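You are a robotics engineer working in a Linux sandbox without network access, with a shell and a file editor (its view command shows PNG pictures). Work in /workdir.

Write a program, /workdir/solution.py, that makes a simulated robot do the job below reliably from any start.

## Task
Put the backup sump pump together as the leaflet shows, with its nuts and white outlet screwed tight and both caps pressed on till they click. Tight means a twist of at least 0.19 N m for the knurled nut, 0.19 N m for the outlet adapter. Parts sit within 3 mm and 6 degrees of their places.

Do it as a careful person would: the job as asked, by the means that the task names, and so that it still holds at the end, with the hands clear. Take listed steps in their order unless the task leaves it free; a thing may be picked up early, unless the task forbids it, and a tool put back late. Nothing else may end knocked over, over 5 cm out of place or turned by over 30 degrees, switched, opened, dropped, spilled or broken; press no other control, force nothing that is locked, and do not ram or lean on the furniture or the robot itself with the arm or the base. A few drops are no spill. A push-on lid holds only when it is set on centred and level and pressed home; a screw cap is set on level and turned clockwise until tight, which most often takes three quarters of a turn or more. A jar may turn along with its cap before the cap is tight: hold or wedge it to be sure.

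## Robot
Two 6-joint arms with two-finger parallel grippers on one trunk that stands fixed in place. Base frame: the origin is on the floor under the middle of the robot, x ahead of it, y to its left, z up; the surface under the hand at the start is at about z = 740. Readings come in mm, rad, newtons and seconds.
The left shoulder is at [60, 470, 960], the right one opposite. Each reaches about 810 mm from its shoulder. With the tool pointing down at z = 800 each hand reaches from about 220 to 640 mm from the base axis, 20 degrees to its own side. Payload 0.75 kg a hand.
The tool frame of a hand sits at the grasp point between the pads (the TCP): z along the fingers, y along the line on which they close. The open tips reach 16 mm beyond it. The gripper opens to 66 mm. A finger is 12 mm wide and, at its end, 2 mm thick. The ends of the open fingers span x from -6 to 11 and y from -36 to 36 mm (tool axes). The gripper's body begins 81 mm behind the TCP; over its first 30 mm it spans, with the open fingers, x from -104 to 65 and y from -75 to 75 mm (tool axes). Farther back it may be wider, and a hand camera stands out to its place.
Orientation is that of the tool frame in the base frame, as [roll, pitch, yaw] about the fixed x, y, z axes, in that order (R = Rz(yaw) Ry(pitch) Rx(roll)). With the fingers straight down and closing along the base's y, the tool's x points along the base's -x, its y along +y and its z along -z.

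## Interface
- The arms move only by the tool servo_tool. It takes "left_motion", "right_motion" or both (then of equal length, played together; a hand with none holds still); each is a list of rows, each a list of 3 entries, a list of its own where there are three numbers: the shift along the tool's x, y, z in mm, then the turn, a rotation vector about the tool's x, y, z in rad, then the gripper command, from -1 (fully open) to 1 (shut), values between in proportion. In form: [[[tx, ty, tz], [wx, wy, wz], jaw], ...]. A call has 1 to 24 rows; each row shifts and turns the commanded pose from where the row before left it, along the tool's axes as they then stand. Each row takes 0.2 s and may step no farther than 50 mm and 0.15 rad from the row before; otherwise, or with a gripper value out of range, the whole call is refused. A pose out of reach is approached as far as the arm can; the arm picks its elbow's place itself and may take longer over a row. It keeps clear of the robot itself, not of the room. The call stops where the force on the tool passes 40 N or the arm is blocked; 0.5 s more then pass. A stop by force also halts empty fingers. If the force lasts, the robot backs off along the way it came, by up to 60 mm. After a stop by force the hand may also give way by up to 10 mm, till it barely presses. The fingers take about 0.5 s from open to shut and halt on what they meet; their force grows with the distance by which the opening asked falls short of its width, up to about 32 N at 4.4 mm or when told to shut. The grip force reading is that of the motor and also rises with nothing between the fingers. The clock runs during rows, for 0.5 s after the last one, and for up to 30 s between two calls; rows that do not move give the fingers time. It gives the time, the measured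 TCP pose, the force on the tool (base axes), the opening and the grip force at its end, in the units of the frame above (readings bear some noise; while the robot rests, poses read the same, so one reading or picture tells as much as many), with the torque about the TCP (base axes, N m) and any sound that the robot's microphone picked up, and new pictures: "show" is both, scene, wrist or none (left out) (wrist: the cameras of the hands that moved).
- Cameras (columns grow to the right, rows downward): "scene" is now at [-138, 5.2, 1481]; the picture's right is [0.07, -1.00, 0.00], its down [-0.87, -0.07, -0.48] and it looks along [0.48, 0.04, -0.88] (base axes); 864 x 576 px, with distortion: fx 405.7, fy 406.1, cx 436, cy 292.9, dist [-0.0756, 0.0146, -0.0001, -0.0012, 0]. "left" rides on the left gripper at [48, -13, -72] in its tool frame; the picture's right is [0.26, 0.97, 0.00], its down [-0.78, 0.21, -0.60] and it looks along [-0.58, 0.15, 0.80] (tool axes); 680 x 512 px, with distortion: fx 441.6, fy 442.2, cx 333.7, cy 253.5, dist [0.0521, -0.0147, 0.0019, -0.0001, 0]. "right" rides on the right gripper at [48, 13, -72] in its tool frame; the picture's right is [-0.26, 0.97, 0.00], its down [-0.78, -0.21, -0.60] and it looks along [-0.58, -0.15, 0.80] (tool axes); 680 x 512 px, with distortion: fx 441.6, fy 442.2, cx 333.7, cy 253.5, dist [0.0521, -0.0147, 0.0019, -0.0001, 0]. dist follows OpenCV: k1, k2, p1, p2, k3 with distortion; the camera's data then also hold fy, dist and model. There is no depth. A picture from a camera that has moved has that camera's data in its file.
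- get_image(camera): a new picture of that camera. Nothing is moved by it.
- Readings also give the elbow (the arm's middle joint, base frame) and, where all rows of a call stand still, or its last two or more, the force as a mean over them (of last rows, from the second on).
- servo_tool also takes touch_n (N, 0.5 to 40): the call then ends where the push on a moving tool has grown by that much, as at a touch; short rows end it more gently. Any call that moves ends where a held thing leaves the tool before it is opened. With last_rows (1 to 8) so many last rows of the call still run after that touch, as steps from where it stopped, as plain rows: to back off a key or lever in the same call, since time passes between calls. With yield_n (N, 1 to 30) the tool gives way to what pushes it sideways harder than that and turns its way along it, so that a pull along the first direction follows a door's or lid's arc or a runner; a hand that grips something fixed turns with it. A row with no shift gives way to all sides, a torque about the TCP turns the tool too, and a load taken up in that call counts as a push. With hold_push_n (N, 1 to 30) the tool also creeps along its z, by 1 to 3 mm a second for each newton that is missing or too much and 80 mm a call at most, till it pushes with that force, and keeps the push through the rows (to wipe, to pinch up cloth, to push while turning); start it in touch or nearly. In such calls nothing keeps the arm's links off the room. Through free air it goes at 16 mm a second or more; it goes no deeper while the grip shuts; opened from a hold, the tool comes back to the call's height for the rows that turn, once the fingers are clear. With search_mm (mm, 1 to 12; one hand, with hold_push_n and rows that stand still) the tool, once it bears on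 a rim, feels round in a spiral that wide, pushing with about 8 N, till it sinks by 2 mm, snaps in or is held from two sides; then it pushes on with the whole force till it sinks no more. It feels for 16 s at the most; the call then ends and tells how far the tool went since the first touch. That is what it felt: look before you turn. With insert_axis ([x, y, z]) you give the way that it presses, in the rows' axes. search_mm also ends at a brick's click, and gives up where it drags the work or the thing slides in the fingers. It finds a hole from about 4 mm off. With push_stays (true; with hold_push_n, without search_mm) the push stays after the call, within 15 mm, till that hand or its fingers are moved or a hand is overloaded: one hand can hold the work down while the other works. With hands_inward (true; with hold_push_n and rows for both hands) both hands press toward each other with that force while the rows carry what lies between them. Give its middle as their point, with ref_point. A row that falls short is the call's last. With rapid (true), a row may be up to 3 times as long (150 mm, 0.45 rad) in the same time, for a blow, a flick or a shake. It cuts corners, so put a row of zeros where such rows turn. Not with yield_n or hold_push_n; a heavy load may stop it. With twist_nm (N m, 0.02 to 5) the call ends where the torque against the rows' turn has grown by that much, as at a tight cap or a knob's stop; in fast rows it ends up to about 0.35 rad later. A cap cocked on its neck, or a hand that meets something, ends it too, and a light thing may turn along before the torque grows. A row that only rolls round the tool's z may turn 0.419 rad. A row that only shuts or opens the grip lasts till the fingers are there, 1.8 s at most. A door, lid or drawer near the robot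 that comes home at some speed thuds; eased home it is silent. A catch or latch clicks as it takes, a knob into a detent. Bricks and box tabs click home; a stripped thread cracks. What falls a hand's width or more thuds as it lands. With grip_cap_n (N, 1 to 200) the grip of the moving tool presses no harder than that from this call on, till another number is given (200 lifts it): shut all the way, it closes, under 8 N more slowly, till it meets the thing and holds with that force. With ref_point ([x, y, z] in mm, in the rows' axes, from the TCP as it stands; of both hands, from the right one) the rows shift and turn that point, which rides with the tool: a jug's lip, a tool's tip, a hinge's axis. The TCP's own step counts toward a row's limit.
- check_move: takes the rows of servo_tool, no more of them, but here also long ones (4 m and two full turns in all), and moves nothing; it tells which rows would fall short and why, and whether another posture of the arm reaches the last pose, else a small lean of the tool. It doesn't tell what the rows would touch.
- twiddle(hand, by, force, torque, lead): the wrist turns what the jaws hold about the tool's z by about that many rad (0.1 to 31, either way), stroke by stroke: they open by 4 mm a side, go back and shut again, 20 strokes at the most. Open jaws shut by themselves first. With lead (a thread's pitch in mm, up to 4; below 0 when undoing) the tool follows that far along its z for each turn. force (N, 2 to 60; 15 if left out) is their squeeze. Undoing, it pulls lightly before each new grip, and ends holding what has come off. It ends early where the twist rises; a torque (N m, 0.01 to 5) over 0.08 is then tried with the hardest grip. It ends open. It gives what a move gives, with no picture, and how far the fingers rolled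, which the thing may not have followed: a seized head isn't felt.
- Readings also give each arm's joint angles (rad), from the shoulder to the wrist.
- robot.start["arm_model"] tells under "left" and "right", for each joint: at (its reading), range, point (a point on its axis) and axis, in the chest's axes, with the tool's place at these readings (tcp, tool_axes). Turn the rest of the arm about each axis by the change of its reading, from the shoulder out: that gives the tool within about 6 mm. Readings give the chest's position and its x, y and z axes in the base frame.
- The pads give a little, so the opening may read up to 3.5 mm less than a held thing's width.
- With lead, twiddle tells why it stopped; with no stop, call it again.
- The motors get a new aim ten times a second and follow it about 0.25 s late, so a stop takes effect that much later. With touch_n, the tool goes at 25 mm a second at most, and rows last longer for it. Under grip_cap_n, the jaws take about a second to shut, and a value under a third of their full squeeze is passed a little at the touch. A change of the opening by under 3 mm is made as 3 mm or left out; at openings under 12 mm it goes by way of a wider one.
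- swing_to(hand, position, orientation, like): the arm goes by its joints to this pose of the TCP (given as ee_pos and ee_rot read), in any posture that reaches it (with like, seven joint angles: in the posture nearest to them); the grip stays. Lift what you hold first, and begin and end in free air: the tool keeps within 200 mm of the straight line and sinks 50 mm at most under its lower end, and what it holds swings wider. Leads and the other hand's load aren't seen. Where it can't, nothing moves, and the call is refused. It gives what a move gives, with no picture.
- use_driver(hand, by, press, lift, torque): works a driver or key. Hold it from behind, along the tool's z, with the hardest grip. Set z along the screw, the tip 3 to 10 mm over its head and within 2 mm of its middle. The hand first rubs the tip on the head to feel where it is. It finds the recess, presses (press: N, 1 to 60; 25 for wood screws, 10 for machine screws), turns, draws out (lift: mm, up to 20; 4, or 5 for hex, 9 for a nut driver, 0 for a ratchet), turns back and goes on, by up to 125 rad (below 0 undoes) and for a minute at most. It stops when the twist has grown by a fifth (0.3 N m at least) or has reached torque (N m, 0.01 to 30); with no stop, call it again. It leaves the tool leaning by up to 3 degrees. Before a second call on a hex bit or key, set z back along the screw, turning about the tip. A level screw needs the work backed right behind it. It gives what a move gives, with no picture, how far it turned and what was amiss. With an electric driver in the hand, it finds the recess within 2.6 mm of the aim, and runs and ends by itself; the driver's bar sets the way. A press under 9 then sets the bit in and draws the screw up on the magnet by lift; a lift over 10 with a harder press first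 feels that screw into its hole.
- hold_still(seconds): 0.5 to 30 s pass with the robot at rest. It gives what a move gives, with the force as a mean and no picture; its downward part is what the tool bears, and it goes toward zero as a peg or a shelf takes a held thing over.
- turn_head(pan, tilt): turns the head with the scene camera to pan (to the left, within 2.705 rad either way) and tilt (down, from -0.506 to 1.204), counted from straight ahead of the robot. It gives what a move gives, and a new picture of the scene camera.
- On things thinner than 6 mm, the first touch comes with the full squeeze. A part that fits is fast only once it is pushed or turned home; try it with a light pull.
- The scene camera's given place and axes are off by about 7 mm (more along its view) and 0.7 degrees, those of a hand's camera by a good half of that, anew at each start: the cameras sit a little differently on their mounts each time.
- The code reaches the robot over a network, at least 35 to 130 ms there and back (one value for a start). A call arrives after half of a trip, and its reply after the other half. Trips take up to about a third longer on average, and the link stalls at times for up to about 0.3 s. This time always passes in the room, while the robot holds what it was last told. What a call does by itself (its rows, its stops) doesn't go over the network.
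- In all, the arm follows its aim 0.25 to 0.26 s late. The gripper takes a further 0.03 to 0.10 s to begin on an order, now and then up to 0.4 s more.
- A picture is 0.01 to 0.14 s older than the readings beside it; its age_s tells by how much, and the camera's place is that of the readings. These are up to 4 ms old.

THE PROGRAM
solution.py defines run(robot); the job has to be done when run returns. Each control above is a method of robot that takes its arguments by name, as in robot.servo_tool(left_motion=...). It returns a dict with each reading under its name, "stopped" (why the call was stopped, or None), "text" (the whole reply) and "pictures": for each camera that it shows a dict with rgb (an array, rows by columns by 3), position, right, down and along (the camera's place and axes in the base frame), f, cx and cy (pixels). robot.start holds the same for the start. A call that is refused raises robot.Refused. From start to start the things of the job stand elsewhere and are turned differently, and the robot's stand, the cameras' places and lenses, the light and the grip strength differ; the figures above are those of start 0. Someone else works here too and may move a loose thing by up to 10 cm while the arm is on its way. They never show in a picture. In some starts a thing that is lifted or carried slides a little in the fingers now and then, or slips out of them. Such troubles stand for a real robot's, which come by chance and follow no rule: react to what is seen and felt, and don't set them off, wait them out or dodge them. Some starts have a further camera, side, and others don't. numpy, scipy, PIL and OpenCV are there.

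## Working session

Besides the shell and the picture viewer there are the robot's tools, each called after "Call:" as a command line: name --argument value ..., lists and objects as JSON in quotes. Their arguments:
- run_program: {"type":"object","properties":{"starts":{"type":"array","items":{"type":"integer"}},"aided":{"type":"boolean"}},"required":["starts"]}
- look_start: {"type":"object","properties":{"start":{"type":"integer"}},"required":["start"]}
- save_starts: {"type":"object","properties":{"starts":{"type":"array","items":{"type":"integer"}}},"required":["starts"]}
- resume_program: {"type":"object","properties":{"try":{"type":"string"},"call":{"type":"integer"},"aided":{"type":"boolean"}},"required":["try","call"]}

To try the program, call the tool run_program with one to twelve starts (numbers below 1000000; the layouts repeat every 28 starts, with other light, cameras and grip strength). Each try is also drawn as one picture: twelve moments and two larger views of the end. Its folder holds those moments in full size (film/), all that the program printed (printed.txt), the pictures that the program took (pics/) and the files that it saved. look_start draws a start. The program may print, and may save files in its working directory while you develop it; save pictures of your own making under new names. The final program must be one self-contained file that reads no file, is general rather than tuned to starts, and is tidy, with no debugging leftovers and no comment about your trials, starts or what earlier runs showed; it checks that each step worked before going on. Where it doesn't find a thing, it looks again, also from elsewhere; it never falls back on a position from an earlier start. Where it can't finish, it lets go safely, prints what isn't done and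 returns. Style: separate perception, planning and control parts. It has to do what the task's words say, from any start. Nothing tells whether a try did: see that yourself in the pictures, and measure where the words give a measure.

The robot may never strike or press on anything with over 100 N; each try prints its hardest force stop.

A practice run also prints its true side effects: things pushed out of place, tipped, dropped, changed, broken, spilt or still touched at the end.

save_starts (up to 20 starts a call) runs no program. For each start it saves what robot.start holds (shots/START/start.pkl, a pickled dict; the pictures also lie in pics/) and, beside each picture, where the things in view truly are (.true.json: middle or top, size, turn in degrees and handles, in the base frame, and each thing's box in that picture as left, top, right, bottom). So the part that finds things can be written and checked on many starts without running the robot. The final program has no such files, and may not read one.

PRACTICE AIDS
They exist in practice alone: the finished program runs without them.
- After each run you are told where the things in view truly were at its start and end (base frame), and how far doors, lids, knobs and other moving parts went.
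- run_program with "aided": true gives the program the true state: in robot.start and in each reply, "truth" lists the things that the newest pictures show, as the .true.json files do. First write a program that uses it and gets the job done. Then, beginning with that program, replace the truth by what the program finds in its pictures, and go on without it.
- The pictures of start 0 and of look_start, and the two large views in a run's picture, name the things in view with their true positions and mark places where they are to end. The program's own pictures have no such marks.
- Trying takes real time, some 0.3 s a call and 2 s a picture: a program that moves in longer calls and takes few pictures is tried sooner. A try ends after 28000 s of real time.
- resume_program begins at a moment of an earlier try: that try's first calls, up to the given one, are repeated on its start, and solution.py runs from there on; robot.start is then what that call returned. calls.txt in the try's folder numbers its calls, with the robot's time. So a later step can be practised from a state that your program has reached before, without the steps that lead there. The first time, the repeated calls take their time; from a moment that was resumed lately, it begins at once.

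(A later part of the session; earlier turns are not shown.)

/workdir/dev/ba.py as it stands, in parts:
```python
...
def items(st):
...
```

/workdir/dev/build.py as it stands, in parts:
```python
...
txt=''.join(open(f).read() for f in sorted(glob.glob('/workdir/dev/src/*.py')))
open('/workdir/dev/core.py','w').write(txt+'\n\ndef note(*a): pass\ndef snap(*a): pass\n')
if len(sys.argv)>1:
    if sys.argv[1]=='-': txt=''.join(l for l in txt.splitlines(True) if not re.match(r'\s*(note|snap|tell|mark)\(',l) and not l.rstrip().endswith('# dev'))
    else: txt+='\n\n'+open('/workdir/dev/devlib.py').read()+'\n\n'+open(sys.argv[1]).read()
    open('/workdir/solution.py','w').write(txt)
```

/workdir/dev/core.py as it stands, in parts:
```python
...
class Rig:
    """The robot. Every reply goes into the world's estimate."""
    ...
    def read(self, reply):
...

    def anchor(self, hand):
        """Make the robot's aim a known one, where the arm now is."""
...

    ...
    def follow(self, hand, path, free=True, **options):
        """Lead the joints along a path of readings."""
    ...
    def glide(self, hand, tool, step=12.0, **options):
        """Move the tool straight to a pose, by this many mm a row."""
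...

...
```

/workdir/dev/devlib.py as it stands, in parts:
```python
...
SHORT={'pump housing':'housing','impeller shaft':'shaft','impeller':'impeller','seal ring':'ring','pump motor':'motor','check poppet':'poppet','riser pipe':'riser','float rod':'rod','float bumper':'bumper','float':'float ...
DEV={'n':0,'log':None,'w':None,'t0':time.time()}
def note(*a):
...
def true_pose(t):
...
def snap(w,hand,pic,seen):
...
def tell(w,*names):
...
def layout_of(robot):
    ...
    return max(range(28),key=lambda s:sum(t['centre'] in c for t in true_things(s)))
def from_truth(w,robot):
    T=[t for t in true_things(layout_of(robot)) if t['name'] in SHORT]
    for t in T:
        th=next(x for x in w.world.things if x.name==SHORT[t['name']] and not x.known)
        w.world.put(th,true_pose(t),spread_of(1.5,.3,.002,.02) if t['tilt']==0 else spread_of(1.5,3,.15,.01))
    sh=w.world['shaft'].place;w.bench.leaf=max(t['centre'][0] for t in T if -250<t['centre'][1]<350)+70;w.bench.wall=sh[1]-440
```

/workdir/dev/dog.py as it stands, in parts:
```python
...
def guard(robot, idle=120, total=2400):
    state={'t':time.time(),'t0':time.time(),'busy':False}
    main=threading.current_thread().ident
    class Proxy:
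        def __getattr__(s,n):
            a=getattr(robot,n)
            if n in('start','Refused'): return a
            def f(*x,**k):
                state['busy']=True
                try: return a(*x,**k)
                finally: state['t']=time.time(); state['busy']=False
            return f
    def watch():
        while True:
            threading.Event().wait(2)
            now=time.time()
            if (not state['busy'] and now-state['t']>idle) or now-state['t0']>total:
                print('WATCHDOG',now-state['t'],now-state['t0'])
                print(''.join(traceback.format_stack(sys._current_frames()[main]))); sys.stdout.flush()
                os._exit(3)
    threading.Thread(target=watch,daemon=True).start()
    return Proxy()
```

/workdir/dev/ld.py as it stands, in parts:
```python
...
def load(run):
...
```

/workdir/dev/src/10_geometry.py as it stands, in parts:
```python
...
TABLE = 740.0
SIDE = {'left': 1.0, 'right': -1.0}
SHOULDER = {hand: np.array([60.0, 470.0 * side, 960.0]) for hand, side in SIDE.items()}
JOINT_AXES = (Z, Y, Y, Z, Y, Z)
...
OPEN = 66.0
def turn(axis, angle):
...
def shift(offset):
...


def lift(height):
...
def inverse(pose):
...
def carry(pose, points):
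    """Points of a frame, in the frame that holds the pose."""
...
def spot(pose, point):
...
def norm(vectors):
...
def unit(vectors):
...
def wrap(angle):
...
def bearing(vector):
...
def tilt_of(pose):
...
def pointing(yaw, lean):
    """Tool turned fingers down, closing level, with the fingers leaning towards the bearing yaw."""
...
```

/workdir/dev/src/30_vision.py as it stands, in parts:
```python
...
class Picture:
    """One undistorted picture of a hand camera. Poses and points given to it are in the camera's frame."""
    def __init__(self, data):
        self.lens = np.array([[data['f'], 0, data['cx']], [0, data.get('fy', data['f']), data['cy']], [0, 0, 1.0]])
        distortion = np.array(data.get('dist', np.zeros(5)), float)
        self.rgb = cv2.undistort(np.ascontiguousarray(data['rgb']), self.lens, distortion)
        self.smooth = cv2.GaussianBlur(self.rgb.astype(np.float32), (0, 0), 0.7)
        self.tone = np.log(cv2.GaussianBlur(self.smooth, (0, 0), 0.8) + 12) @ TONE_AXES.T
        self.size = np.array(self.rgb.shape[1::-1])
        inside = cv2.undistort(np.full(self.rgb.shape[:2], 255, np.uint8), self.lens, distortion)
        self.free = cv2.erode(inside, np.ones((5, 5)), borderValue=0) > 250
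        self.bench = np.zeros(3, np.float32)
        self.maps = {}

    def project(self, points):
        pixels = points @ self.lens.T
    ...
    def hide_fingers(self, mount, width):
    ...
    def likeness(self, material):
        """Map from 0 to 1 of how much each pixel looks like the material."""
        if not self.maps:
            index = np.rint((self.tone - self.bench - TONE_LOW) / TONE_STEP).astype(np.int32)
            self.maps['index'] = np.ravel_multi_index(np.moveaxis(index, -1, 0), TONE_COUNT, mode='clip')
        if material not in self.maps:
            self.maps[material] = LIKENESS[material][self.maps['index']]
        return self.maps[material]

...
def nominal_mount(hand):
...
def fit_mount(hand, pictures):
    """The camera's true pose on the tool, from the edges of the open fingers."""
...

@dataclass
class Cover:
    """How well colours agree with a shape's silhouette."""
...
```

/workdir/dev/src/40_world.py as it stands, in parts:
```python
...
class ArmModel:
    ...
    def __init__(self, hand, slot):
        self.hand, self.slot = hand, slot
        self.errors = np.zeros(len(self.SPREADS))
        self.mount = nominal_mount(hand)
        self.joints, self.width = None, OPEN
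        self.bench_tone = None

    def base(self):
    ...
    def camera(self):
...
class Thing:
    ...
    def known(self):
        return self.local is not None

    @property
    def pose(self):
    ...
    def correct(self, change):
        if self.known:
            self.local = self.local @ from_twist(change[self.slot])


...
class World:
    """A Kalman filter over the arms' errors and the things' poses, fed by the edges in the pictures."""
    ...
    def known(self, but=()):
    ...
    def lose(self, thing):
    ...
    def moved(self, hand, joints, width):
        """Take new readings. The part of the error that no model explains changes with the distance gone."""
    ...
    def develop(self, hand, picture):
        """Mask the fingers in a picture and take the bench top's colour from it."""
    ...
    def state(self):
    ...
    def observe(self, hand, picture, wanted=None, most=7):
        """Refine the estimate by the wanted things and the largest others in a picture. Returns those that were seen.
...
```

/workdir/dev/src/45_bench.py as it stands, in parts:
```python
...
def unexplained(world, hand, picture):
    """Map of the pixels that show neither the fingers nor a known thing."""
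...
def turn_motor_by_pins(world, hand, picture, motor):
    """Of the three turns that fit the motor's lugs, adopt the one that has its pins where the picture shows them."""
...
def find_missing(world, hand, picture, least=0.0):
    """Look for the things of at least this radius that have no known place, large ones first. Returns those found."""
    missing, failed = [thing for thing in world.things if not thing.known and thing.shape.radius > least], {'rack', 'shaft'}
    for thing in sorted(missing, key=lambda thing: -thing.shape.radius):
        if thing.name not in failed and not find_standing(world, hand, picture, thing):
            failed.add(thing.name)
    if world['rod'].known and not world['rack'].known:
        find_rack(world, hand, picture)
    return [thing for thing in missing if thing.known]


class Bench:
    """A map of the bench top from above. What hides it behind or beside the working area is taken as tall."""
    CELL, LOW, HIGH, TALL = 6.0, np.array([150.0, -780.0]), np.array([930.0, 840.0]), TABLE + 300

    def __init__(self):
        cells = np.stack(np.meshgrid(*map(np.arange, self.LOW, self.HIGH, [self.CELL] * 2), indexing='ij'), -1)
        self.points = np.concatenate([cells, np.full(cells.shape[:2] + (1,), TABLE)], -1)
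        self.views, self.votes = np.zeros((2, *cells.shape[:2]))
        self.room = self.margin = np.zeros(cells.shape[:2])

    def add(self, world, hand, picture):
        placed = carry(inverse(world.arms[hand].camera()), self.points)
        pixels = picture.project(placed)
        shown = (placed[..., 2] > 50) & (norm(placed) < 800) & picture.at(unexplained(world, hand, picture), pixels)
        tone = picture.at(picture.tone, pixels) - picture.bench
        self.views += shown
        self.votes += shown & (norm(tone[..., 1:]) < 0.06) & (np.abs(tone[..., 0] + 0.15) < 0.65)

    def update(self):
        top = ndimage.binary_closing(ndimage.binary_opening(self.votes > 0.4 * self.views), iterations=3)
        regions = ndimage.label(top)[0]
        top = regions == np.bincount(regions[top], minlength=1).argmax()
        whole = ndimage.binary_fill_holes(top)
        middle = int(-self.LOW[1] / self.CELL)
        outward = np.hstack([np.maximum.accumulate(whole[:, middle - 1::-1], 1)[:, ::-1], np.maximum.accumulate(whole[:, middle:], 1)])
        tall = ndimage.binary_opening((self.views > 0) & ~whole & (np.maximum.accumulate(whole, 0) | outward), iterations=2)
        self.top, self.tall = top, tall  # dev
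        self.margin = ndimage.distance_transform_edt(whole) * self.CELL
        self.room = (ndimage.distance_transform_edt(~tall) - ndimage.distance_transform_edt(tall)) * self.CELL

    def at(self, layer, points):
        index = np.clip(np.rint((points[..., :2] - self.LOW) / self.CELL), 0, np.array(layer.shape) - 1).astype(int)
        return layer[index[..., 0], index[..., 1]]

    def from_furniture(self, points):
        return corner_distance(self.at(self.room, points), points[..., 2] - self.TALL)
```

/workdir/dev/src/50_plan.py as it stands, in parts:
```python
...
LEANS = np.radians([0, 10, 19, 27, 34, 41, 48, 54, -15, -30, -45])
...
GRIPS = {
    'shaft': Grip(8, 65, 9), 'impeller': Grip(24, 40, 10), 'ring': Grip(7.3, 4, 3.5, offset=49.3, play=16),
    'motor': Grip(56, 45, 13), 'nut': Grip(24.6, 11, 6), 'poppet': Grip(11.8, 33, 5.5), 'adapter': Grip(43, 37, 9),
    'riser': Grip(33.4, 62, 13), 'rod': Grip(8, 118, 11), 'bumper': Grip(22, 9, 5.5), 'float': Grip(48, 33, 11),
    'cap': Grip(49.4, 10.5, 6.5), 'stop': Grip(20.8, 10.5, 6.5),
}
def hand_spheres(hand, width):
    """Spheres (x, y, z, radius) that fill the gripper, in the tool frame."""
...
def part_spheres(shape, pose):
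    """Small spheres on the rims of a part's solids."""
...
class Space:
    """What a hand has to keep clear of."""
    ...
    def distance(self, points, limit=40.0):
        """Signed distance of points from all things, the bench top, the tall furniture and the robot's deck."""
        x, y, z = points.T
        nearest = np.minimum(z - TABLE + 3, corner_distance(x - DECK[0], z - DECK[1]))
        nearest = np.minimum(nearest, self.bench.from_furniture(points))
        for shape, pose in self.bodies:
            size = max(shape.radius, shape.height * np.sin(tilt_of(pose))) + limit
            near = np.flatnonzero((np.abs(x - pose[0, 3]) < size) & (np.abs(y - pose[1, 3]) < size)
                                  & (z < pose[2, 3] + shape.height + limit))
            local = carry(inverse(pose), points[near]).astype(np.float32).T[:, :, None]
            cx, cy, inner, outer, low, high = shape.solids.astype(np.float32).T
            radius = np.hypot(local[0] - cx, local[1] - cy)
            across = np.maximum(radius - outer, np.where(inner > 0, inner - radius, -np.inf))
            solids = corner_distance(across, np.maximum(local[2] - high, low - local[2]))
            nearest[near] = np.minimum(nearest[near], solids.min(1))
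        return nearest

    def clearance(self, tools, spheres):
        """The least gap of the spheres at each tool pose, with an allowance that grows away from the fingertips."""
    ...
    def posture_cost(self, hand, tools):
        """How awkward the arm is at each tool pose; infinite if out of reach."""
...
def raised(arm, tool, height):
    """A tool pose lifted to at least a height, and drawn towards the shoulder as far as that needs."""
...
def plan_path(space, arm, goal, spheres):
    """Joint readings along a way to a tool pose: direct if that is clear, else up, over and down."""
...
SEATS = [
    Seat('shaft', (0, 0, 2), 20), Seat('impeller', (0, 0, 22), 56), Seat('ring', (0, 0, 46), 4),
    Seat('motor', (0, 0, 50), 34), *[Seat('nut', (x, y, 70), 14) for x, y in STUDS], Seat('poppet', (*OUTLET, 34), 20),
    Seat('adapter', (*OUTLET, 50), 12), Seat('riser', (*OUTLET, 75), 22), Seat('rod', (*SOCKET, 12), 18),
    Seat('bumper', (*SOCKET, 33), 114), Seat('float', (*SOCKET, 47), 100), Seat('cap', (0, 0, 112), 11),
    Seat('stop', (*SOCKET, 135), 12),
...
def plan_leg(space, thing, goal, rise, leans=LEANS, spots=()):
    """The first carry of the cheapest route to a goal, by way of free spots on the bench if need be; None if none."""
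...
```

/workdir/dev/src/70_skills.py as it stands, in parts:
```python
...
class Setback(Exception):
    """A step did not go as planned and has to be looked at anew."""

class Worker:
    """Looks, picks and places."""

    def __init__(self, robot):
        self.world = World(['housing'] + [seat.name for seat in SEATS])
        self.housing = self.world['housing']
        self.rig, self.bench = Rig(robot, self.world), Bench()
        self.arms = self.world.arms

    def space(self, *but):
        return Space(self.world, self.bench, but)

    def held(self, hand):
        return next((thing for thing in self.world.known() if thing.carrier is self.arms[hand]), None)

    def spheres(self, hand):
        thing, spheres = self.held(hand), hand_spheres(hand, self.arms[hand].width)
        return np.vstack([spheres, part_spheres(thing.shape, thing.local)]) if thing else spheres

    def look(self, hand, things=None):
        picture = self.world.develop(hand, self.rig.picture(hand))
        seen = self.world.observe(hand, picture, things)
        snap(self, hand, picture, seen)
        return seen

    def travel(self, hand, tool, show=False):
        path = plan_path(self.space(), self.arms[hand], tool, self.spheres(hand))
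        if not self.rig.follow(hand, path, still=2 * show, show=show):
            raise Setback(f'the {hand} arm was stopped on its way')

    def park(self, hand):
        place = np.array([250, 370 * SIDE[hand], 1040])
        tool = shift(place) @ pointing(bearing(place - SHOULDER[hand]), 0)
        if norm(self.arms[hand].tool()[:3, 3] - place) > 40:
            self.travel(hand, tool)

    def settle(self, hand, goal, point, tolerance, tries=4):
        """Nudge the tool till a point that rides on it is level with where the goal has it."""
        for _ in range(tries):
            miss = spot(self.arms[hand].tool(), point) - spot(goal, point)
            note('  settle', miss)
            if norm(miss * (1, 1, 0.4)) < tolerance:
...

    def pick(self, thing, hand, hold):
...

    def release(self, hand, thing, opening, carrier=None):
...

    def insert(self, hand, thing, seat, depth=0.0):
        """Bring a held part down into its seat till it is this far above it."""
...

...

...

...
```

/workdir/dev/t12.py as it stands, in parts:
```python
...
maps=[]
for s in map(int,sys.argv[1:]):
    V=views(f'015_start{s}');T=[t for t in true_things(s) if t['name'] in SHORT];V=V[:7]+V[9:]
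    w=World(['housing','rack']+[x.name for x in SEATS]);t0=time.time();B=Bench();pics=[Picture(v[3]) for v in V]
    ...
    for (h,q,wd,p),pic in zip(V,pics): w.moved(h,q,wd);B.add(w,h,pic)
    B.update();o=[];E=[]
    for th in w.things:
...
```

```bash
cd /workdir/dev; python - <<'E'
p='src/45_bench.py';s=open(p).read()
old=s[s.index("class Bench:"):]
new='''class Bench:
    """A map of the bench top from above. Whatever lies behind or beside the top that was seen is taken as a wall."""
    CELL, LOW, HIGH = 6.0, np.array([150.0, -780.0]), np.array([930.0, 840.0])

    def __init__(self):
        cells = np.stack(np.meshgrid(*map(np.arange, self.LOW, self.HIGH, [self.CELL] * 2), indexing='ij'), -1)
        self.points = np.concatenate([cells, np.full(cells.shape[:2] + (1,), TABLE)], -1)
        self.views, self.votes, self.searched, self.margin = np.zeros((4, *cells.shape[:2]))
        self.room = np.full(cells.shape[:2], 1e3)

    def add(self, world, hand, picture):
        placed = carry(inverse(world.arms[hand].camera()), self.points)
        pixels = picture.project(placed)
        shown = (placed[..., 2] > 50) & (norm(placed) < 800) & picture.at(unexplained(world, hand, picture), pixels)
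        tone = picture.at(picture.tone, pixels) - picture.bench
        self.views += shown
        self.votes += shown & (norm(tone[..., 1:]) < 0.06) & (np.abs(tone[..., 0] + 0.15) < 0.65)
        self.searched += well_shown(picture, placed)

    def update(self):
        top = ndimage.binary_closing(ndimage.binary_opening(self.votes > 0.4 * self.views), iterations=3)
        regions = ndimage.label(top)[0]
        top = ndimage.binary_fill_holes(regions == np.bincount(regions[top], minlength=1).argmax())
        open_ahead = np.maximum.accumulate(top[::-1])[::-1] & (np.maximum.accumulate(top, 0) <= top)
        walls = ndimage.binary_opening(~top & ~open_ahead, iterations=2)
        self.top, self.tall = top, walls  # dev
        self.margin = ndimage.distance_transform_edt(top) * self.CELL
        self.room = (ndimage.distance_transform_edt(~walls) - ndimage.distance_transform_edt(walls)) * self.CELL

    def at(self, layer, points):
        index = np.clip(np.rint((points[..., :2] - self.LOW) / self.CELL), 0, np.array(layer.shape) - 1).astype(int)
        return layer[index[..., 0], index[..., 1]]

    def interest(self, near=None):
        """How much each cell is worth a look: on or just past the known top, seldom seen, and near a lost thing's place."""
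        beyond = ndimage.distance_transform_edt((self.margin == 0)) * self.CELL
        worth = np.where(self.margin > 0, 1, (self.views == 0) * (beyond < 120)) * 0.3 ** self.searched
        return worth if near is None else worth * (0.02 + np.exp(-(norm(self.points - near) / 130) ** 4))
'''
s=s.replace(old,new)
s=s.replace('''class Bench:''','''def well_shown(picture, placed):
    """Whether a small part at each of these points of the camera's frame would show whole and large enough."""
    if 'inner' not in picture.maps:
        picture.maps['inner'] = cv2.erode(picture.free.astype(np.uint8), np.ones((41, 41))) > 0
    return (placed[..., 2] > 100) & (norm(placed) < 520) & picture.at(picture.maps['inner'], picture.project(placed))


class Bench:''')
open(p,'w').write(s)
p='src/30_vision.py';s=open(p).read()
s=s.replace("if not self.maps:","if 'index' not in self.maps:")
open(p,'w').write(s)
p='src/50_plan.py';s=open(p).read()
s=s.replace("self.bench.from_furniture(points)","self.bench.at(self.bench.room, points)")
s=s.replace('''@dataclass
class Seat:''','''FIRST_VIEWS = (((470, 300), 350, -0.1, 1.3), ((640, 220), 430, 0.2, 0.5), ((600, -50), 450, 0.3, -0.3),
               ((330, -50), 420, 0.0, 0.6), ((340, 170), 400, -0.25, -0.7))


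def viewing(hand, targets, distance, lean, spin):
    """Tool poses from which the hand's camera has these points in view, above the gap between the fingers."""
    sight = spot(nominal_mount(hand), unit(np.array([0, -0.25, 1])) * distance)
    return shift(targets) @ pointing(bearing(targets - SHOULDER[hand]), lean) @ turn(Z, spin * SIDE[hand]) @ shift(-sight)


def best_view(space, hand, window, interest):
    """The tool pose whose picture, masked like the window, shows most of what is of interest; and how much."""
    points, weights = space.bench.points[::4, ::4].reshape(-1, 3), interest[::4, ::4].ravel()
    points, weights = (values[weights > 0.02 * weights.max()] for values in (points, weights))
    targets = space.bench.points[8::14, 8::14].reshape(-1, 3)
    tools = np.concatenate([viewing(hand, targets, *way) for way in itertools.product((300, 400), (-0.3, 0.1, 0.5), (-0.7, 0.3, 1.3))])
    tools = tools[space.posture_cost(hand, tools) < 3]
    tools = tools[space.clearance(tools, hand_spheres(hand, OPEN)) > 25]
    gains = well_shown(window, carry(inverse(tools @ nominal_mount(hand)), points)) @ weights
    return gains.max(), tools[gains.argmax()]


@dataclass
class Seat:''')
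open(p,'w').write(s)
p='src/40_world.py';s=open(p).read()
s=s.replace('''        return self.local is not None
''','''        return self.local is not None and (self.carrier is None or self.in_hand or self.carrier.known)
''')
s=s.replace('''        if self.known:
            self.local = self.local @''','''        if self.local is not None:
            self.local = self.local @''')
s=s.replace("self.bench_tone = None\n","self.bench_tone, self.window = None, None\n")
open(p,'w').write(s)
p='src/45_bench.py';s=open(p).read()
s=s.replace("if not thing.known and thing.shape.radius > least]","if thing.local is None and thing.shape.radius > least]")
open(p,'w').write(s)
E
cat > /tmp/skills_head.py <<'E'
E
python - <<'E'
p='/workdir/dev/src/70_skills.py';s=open(p).read()
old=s[s.index("class Worker:"):s.index("    def settle(")]
new='''class Worker:
    """Looks, picks and places."""

    def __init__(self, robot):
        self.world = World(['housing', 'rack'] + [seat.name for seat in SEATS])
        self.housing = self.world['housing']
        self.rig, self.bench = Rig(robot, self.world), Bench()
        self.arms = self.world.arms

    def space(self, *but):
        return Space(self.world, self.bench, but)

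    def held(self, hand):
        return next((thing for thing in self.world.known() if thing.carrier is self.arms[hand]), None)

    def spheres(self, hand):
        thing, spheres = self.held(hand), hand_spheres(hand, self.arms[hand].width)
        return np.vstack([spheres, part_spheres(thing.shape, thing.local)]) if thing else spheres

    def look(self, hand, things=None):
        picture = self.world.develop(hand, self.rig.picture(hand))
        mark(self, hand, picture)
        seen = self.world.observe(hand, picture, things)
        snap(self, hand, picture, seen)
        return seen

    def study(self, hand, picture, least=0.0):
        """Go over a picture for what has gone from its place and for what is still to be found."""
        world = self.world
        mark(self, hand, picture)
        seen = world.observe(hand, world.develop(hand, picture))
        for thing in world.known():
            if thing.misses >= 2 and thing.carrier is None:
                note('lost', thing.name)
                world.lose(thing)
        seen += find_missing(world, hand, picture, least)
        if world['motor'] in seen:
            turn_motor_by_pins(world, hand, picture, world['motor'])
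        snap(self, hand, picture, seen)

    def survey(self):
        """Learn how the cameras sit and how the arms err, and find the bench top and all the parts."""
        shots = []
        for hand in SIDE:
            self.rig.anchor(hand)
            self.park(hand)
        for hand, arm in self.arms.items():
            pictures = []
            for (x, y), *way in FIRST_VIEWS:
                self.travel(hand, viewing(hand, np.array([x, y * SIDE[hand], TABLE]), *way), show=True)
                pictures.append(self.rig.picture(hand))
                shots.append((hand, arm.joints, pictures[-1]))
            arm.mount, arm.window = fit_mount(hand, pictures[:4]), pictures[-1]
            self.park(hand)
        for least in (15, 0):
            for hand, joints, picture in shots:
                self.world.moved(hand, joints, OPEN)
                self.study(hand, picture, least)
                if not least:
                    self.bench.add(self.world, hand, picture)
        self.rig.read(self.rig.reply)
        self.bench.update()
        self.search(least=3)

    def search(self, near=None, least=0):
        """Look from new places till all things are found."""
        last = None
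        for count in range(24):
            missing = [thing.name for thing in self.world.things if thing.local is None]
            if not missing and count >= least:
                return
            interest = self.bench.interest(near)
            views = {hand: best_view(self.space(), hand, arm.window, interest) for hand, arm in self.arms.items()}
            last = hand = max(views, key=lambda hand: views[hand][0] * (1.4 if hand == last else 1))
            note('search', missing, hand, views[hand][0], views[hand][1][:3, 3])
            self.make_way(hand)
            self.travel(hand, views[hand][1], show=True)
            picture = self.rig.picture(hand)
            self.study(hand, picture)
            self.bench.add(self.world, hand, picture)
            self.bench.update()
        raise Setback('not found: ' + ', '.join(missing))

    def travel(self, hand, tool, show=False):
        path = plan_path(self.space(), self.arms[hand], tool, self.spheres(hand))
        if not self.rig.follow(hand, path, still=2 * show, show=show):
            raise Setback(f'the {hand} arm was stopped on its way')

    def park(self, hand):
        place = np.array([250, 370 * SIDE[hand], 1040])
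        tool = shift(place) @ pointing(bearing(place - SHOULDER[hand]), 0)
        if norm(self.arms[hand].tool()[:3, 3] - place) > 40:
            self.travel(hand, tool)

    def make_way(self, hand):
        self.park(OTHER[hand])

'''
s=s.replace(old,new)
open(p,'w').write(s)
p='/workdir/dev/src/10_geometry.py';s=open(p).read()
s=s.replace("SHOULDER = {hand:","OTHER = {'left': 'right', 'right': 'left'}\nSHOULDER = {hand:")
open(p,'w').write(s)
p='/workdir/dev/src/30_vision.py';s=open(p).read()
s=s.replace("        self.maps = {}\n","        self.maps = {}\n        self.data = data  # dev\n")
open(p,'w').write(s)

p='/workdir/dev/devlib.py';s=open(p).read()
old=s[s.index("def from_truth("):]
new='''def dump_world(W):
    idx=lambda c: None if c is None else c.hand if isinstance(c,ArmModel) else W.things.index(c)
    return dict(cov=W.covariance.copy(),arms={h:{k:v for k,v in a.__dict__.items() if k!='window'} for h,a in W.arms.items()},
                things=[dict({k:v for k,v in t.__dict__.items() if k not in('shape','carrier')},carrier=idx(t.carrier)) for t in W.things])
def load_world(W,d):
    W.covariance=d['cov'].copy()
    for h,a in W.arms.items(): a.__dict__.update(d['arms'][h]);a.errors=a.errors.copy()
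    for t,e in zip(W.things,d['things']):
        t.__dict__.update(e);c=e['carrier'];t.carrier=None if c is None else W.arms[c] if isinstance(c,str) else W.things[c]
def mark(w,hand,pic):
    os.makedirs('ov',exist_ok=True)
    pickle.dump((hand,dict(pic.data),dump_world(w.world),w.rig.reply.get('truth')),open('ov/%03d.pkl'%(DEV['n']+1),'wb'))
def key_of(r): return '%.1f_%.0f_%.0f'%(r['clock'],r['left_ee_pos'][1]*10,r['right_ee_pos'][1]*10)
def checkpoint(w,label,**extra):
    """Takes a hold_still call as a point to resume from."""
    w.rig.read(w.rig.robot.hold_still(seconds=0.5));os.makedirs('/workdir/dev/ck',exist_ok=True)
    plain={k:v for k,v in w.__dict__.items() if isinstance(v,(int,float,str,np.ndarray,tuple,set))}
    pickle.dump(dict(world=dump_world(w.world),bench=w.bench.__dict__,drives={h:d.__dict__ for h,d in w.rig.drives.items()},plain=plain,extra=extra,
                     windows={h:dict(a.window.data) for h,a in w.arms.items()},calls=w.rig.robot.count()+DEV.get('calls',0)),open('/workdir/dev/ck/%s.pkl'%key_of(w.rig.reply),'wb'))
    note('CHECKPOINT',label,'call',w.rig.robot.count()+DEV.get('calls',0),key_of(w.rig.reply))
def restore(w,key):
    d=pickle.load(open('/workdir/dev/ck/%s.pkl'%key,'rb'));load_world(w.world,d['world']);w.bench.__dict__.update(d['bench']);w.__dict__.update(d['plain']);DEV['calls']=d['calls']
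    for h in SIDE:
        w.rig.drives[h].__dict__.update(d['drives'][h]);a=w.arms[h];a.window=Picture(d['windows'][h]);a.window.hide_fingers(a.mount,OPEN)
    return d['extra']
def begin(robot,cls=None):
    w=DEV['w']=(cls or Worker)(robot)
    if robot.start['clock']>0: return w,restore(w,key_of(robot.start))
    w.survey();checkpoint(w,'survey');return w,{}
def compare(w,s):
    T=[t for t in true_things(s) if t['name'] in SHORT]
    for th in w.world.known():
        if th.name!='rack': M=min((true_pose(t) for t in T if SHORT[t['name']]==th.name),key=lambda M:norm(M[:3,3]-th.place));note('  est-true',th.name,th.place-M[:3,3],'' if th.shape.round else np.degrees(wrap(bearing(th.pose[:3,0])-bearing(M[:3,0]))))
'''
s=s.replace(old,new);open(p,'w').write(s)
p='/workdir/dev/dog.py';s=open(p).read()
s=s.replace("'busy':False}","'busy':False,'n':0}").replace("    class Proxy:\n","    class Proxy:\n        def count(s): return state['n']\n").replace("state['busy']=True\n","state['busy']=True; state['n']+=1\n")
open(p,'w').write(s)
p='/workdir/dev/build.py';s=open(p).read()
s=s.replace("def snap(*a): pass\\n","def snap(*a): pass\\ndef mark(*a): pass\\ndef tell(*a): pass\\n");open(p,'w').write(s)
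E
cat > x3.py <<'E'
def run(robot):
    robot=guard(robot,total=2000)
    w,extra=begin(robot)
    if not extra: compare(w,layout_of(robot)) if robot.start['clock']==0 else 0
    for k,(seat,thing) in list(enumerate(zip(SEATS,w.world.things[2:])))[extra.get('k',0):5]:
        note('=====',seat.name)
        try:
            goal=w.housing.pose@shift(seat.place)
            depth={'ring':4,'nut':12}.get(seat.name,0)
            leg=plan_leg(w.space(),thing,goal@lift(depth),seat.entry+25-depth,LEANS[:1] if seat.name=='nut' else LEANS)
            if leg is None: note('no leg');break
            w.make_way(leg.hand)
            w.pick(thing,leg.hand,leg.hold);tell(w,seat.name)
            w.insert(leg.hand,thing,seat,depth);tell(w,seat.name)
            w.release(leg.hand,thing,GRIPS[seat.name].width+10,w.housing)
            a=w.arms[leg.hand];w.rig.glide(leg.hand,raised(a,a.tool(),a.tool()[2,3]+45),still=1,show=True);w.look(leg.hand);tell(w,seat.name)
            note('  rests',thing.local[:3,3],np.degrees(tilt_of(thing.local)))
            checkpoint(w,seat.name,k=k+1)
        except Setback as e: note('SETBACK',e);break
E
export OMP_NUM_THREADS=1 OPENBLAS_NUM_THREADS=1; python build.py x3.py; sed -i 's/V=V\[:7\]+V\[9:\]/V=V[2:7]+V[9:]/' t12.py; python t12.py 1 4 16 27 22 26
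```

```text
1 7.5 [ 8.22  0.73 -0.01] [3.82 1.68 4.68] housing yaw 0 motor yaw 1 !!cap
4 7.8 [ 4.8   3.51 -0.06] [5.56 1.45 4.29] housing yaw 1 motor yaw 0 !!cap
16 8.2 [-1.57  9.21 -0.03] [11.19  3.61  0.5 ] housing yaw 1 impeller[-8.52  9.29 -0.06] motor yaw 1 !!adapter rod[ 9.62  9.78 -0.23] !!bumper cap[-7.34 12.81 -0.01]
27 5.6 [-0.63  0.02 -0.12] [0.97 2.52 0.93] housing yaw -0 !!impeller !!motor !!cap
22 7.7 [ 5.45  0.45 -0.02] [1.44 1.78 0.41] housing yaw -0 motor yaw 0 !!cap
26 8.3 [ 4.26 -6.39 -0.01] [5.1  2.32 5.24] housing yaw -0 motor yaw -1
```

View /workdir/view/a.png

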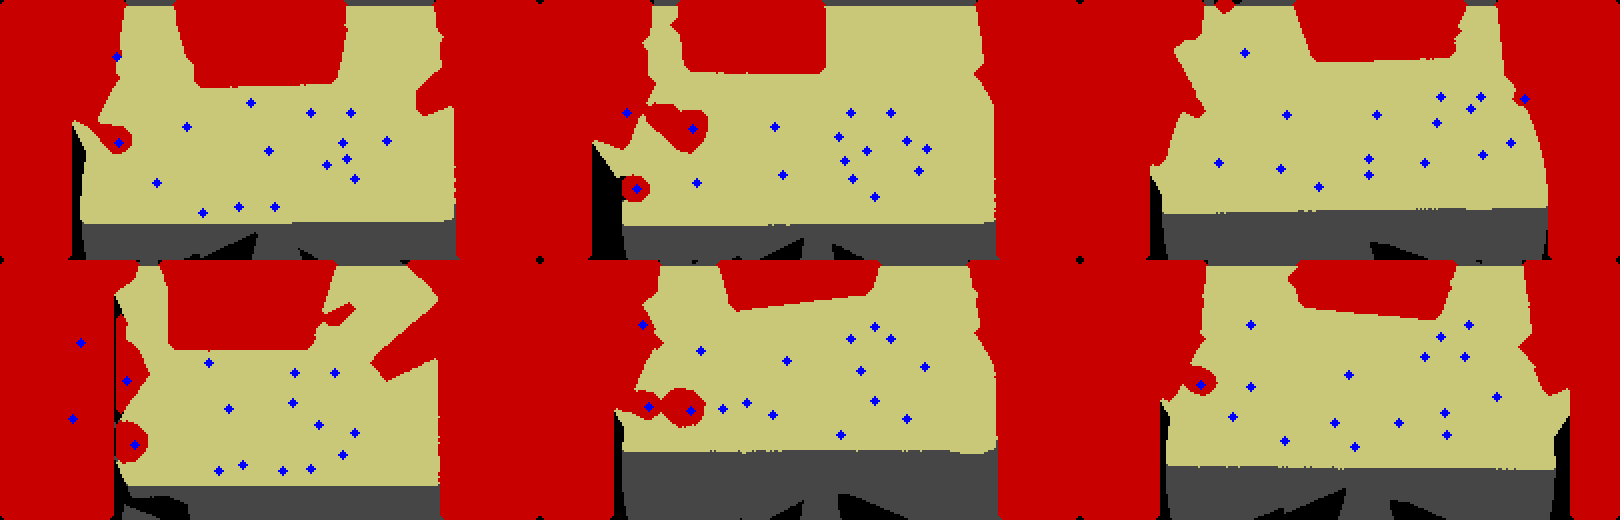

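```bash
cd /workdir/dev; python - <<'E'
p='src/45_bench.py';s=open(p).read()
s=s.replace('''    def update(self):
        top = ndimage.binary_closing(ndimage.binary_opening(self.votes > 0.4 * self.views), iterations=3)
''','''    def update(self, world):
        top = ndimage.binary_opening(self.votes > 0.4 * self.views)
        for thing in world.known():
            top |= norm(self.points - thing.place) < thing.shape.radius + 35
        top = ndimage.binary_closing(top, iterations=4)
''')
open(p,'w').write(s)
p='src/70_skills.py';s=open(p).read()
s=s.replace("self.bench.update()","self.bench.update(self.world)");open(p,'w').write(s)
E
sed -i 's/B.update()/B.update(w)/' t12.py; python build.py x3.py
```

```text
(no output)
```

Call:
run_program --starts '[3]' --aided true

```text
start 3: the program ran to its end; ended at 332 s after 127 calls; force stops 0; side effects: standby nut is still touched; picture: runs/019_start3/film.png
truly, at the start (base frame, mm): pump housing middle [414.0, 80.0, 782.0], turned -94.0 degrees; impeller shaft middle [540.0, -95.0, 782.0], turned -90.0 degrees; impeller middle [380.0, 580.0, 766.0], turned 141.0 degrees; seal ring middle [328.0, 386.0, 755.0], turned -86.0 degrees; pump motor middle [487.0, 347.0, 776.0], turned 168.0 degrees; check poppet middle [587.0, -158.0, 759.0], turned -55.0 degrees; riser pipe middle [303.0, -105.0, 780.0], turned 96.0 degrees; float rod middle [540.0, -215.0, 811.0], turned -90.0 degrees; float bumper middle [344.0, -283.0, 747.0], turned 70.0 degrees; float middle [643.0, -269.0, 765.0], turned 157.0 degrees; knurled nut middle [291.0, 170.0, 748.0], turned -72.0 degrees; knurled nut middle [449.0, -136.0, 748.0], turned -175.0 degrees; knurled nut middle [532.0, 209.0, 748.0],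 turned -113.0 degrees; terminal cap middle [603.0, 490.0, 750.0], turned -108.0 degrees; outlet adapter middle [347.0, -176.0, 763.0], turned -57.0 degrees; float stop middle [238.0, 66.0, 749.0], turned 77.0 degrees
truly, at the end (base frame, mm): pump housing middle [414.0, 80.0, 782.0], turned -94.0 degrees; impeller shaft middle [414.0, 86.0, 784.0], turned -121.0 degrees; impeller middle [414.0, 86.0, 793.0], turned 86.0 degrees; seal ring middle [414.0, 87.0, 789.0], turned -158.0 degrees; pump motor middle [425.0, 86.0, 828.0], turned -94.0 degrees; check poppet middle [587.0, -158.0, 759.0], turned -55.0 degrees; riser pipe middle [303.0, -105.0, 780.0], turned 96.0 degrees; float rod middle [540.0, -215.0, 811.0], turned -90.0 degrees; float bumper middle [344.0, -283.0, 747.0], turned 70.0 degrees; float middle [643.0, -269.0, 765.0], turned 157.0 degrees; knurled nut middle [291.0, 170.0, 748.0], turned -72.0 degrees; knurled nut middle [449.0, -136.0, 748.0], turned -175.0 degrees; knurled nut middle [533.0, 208.0, 789.0], turned -112.0 degrees; terminal cap middle [603.0, 490.0, 750.0], turned -108.0 degrees; outlet adapter middle [347.0, -176.0, 763.0], turned -57.0 degrees; float stop middle [238.0, 66.0, 749.0], turned 77.0 degrees
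```

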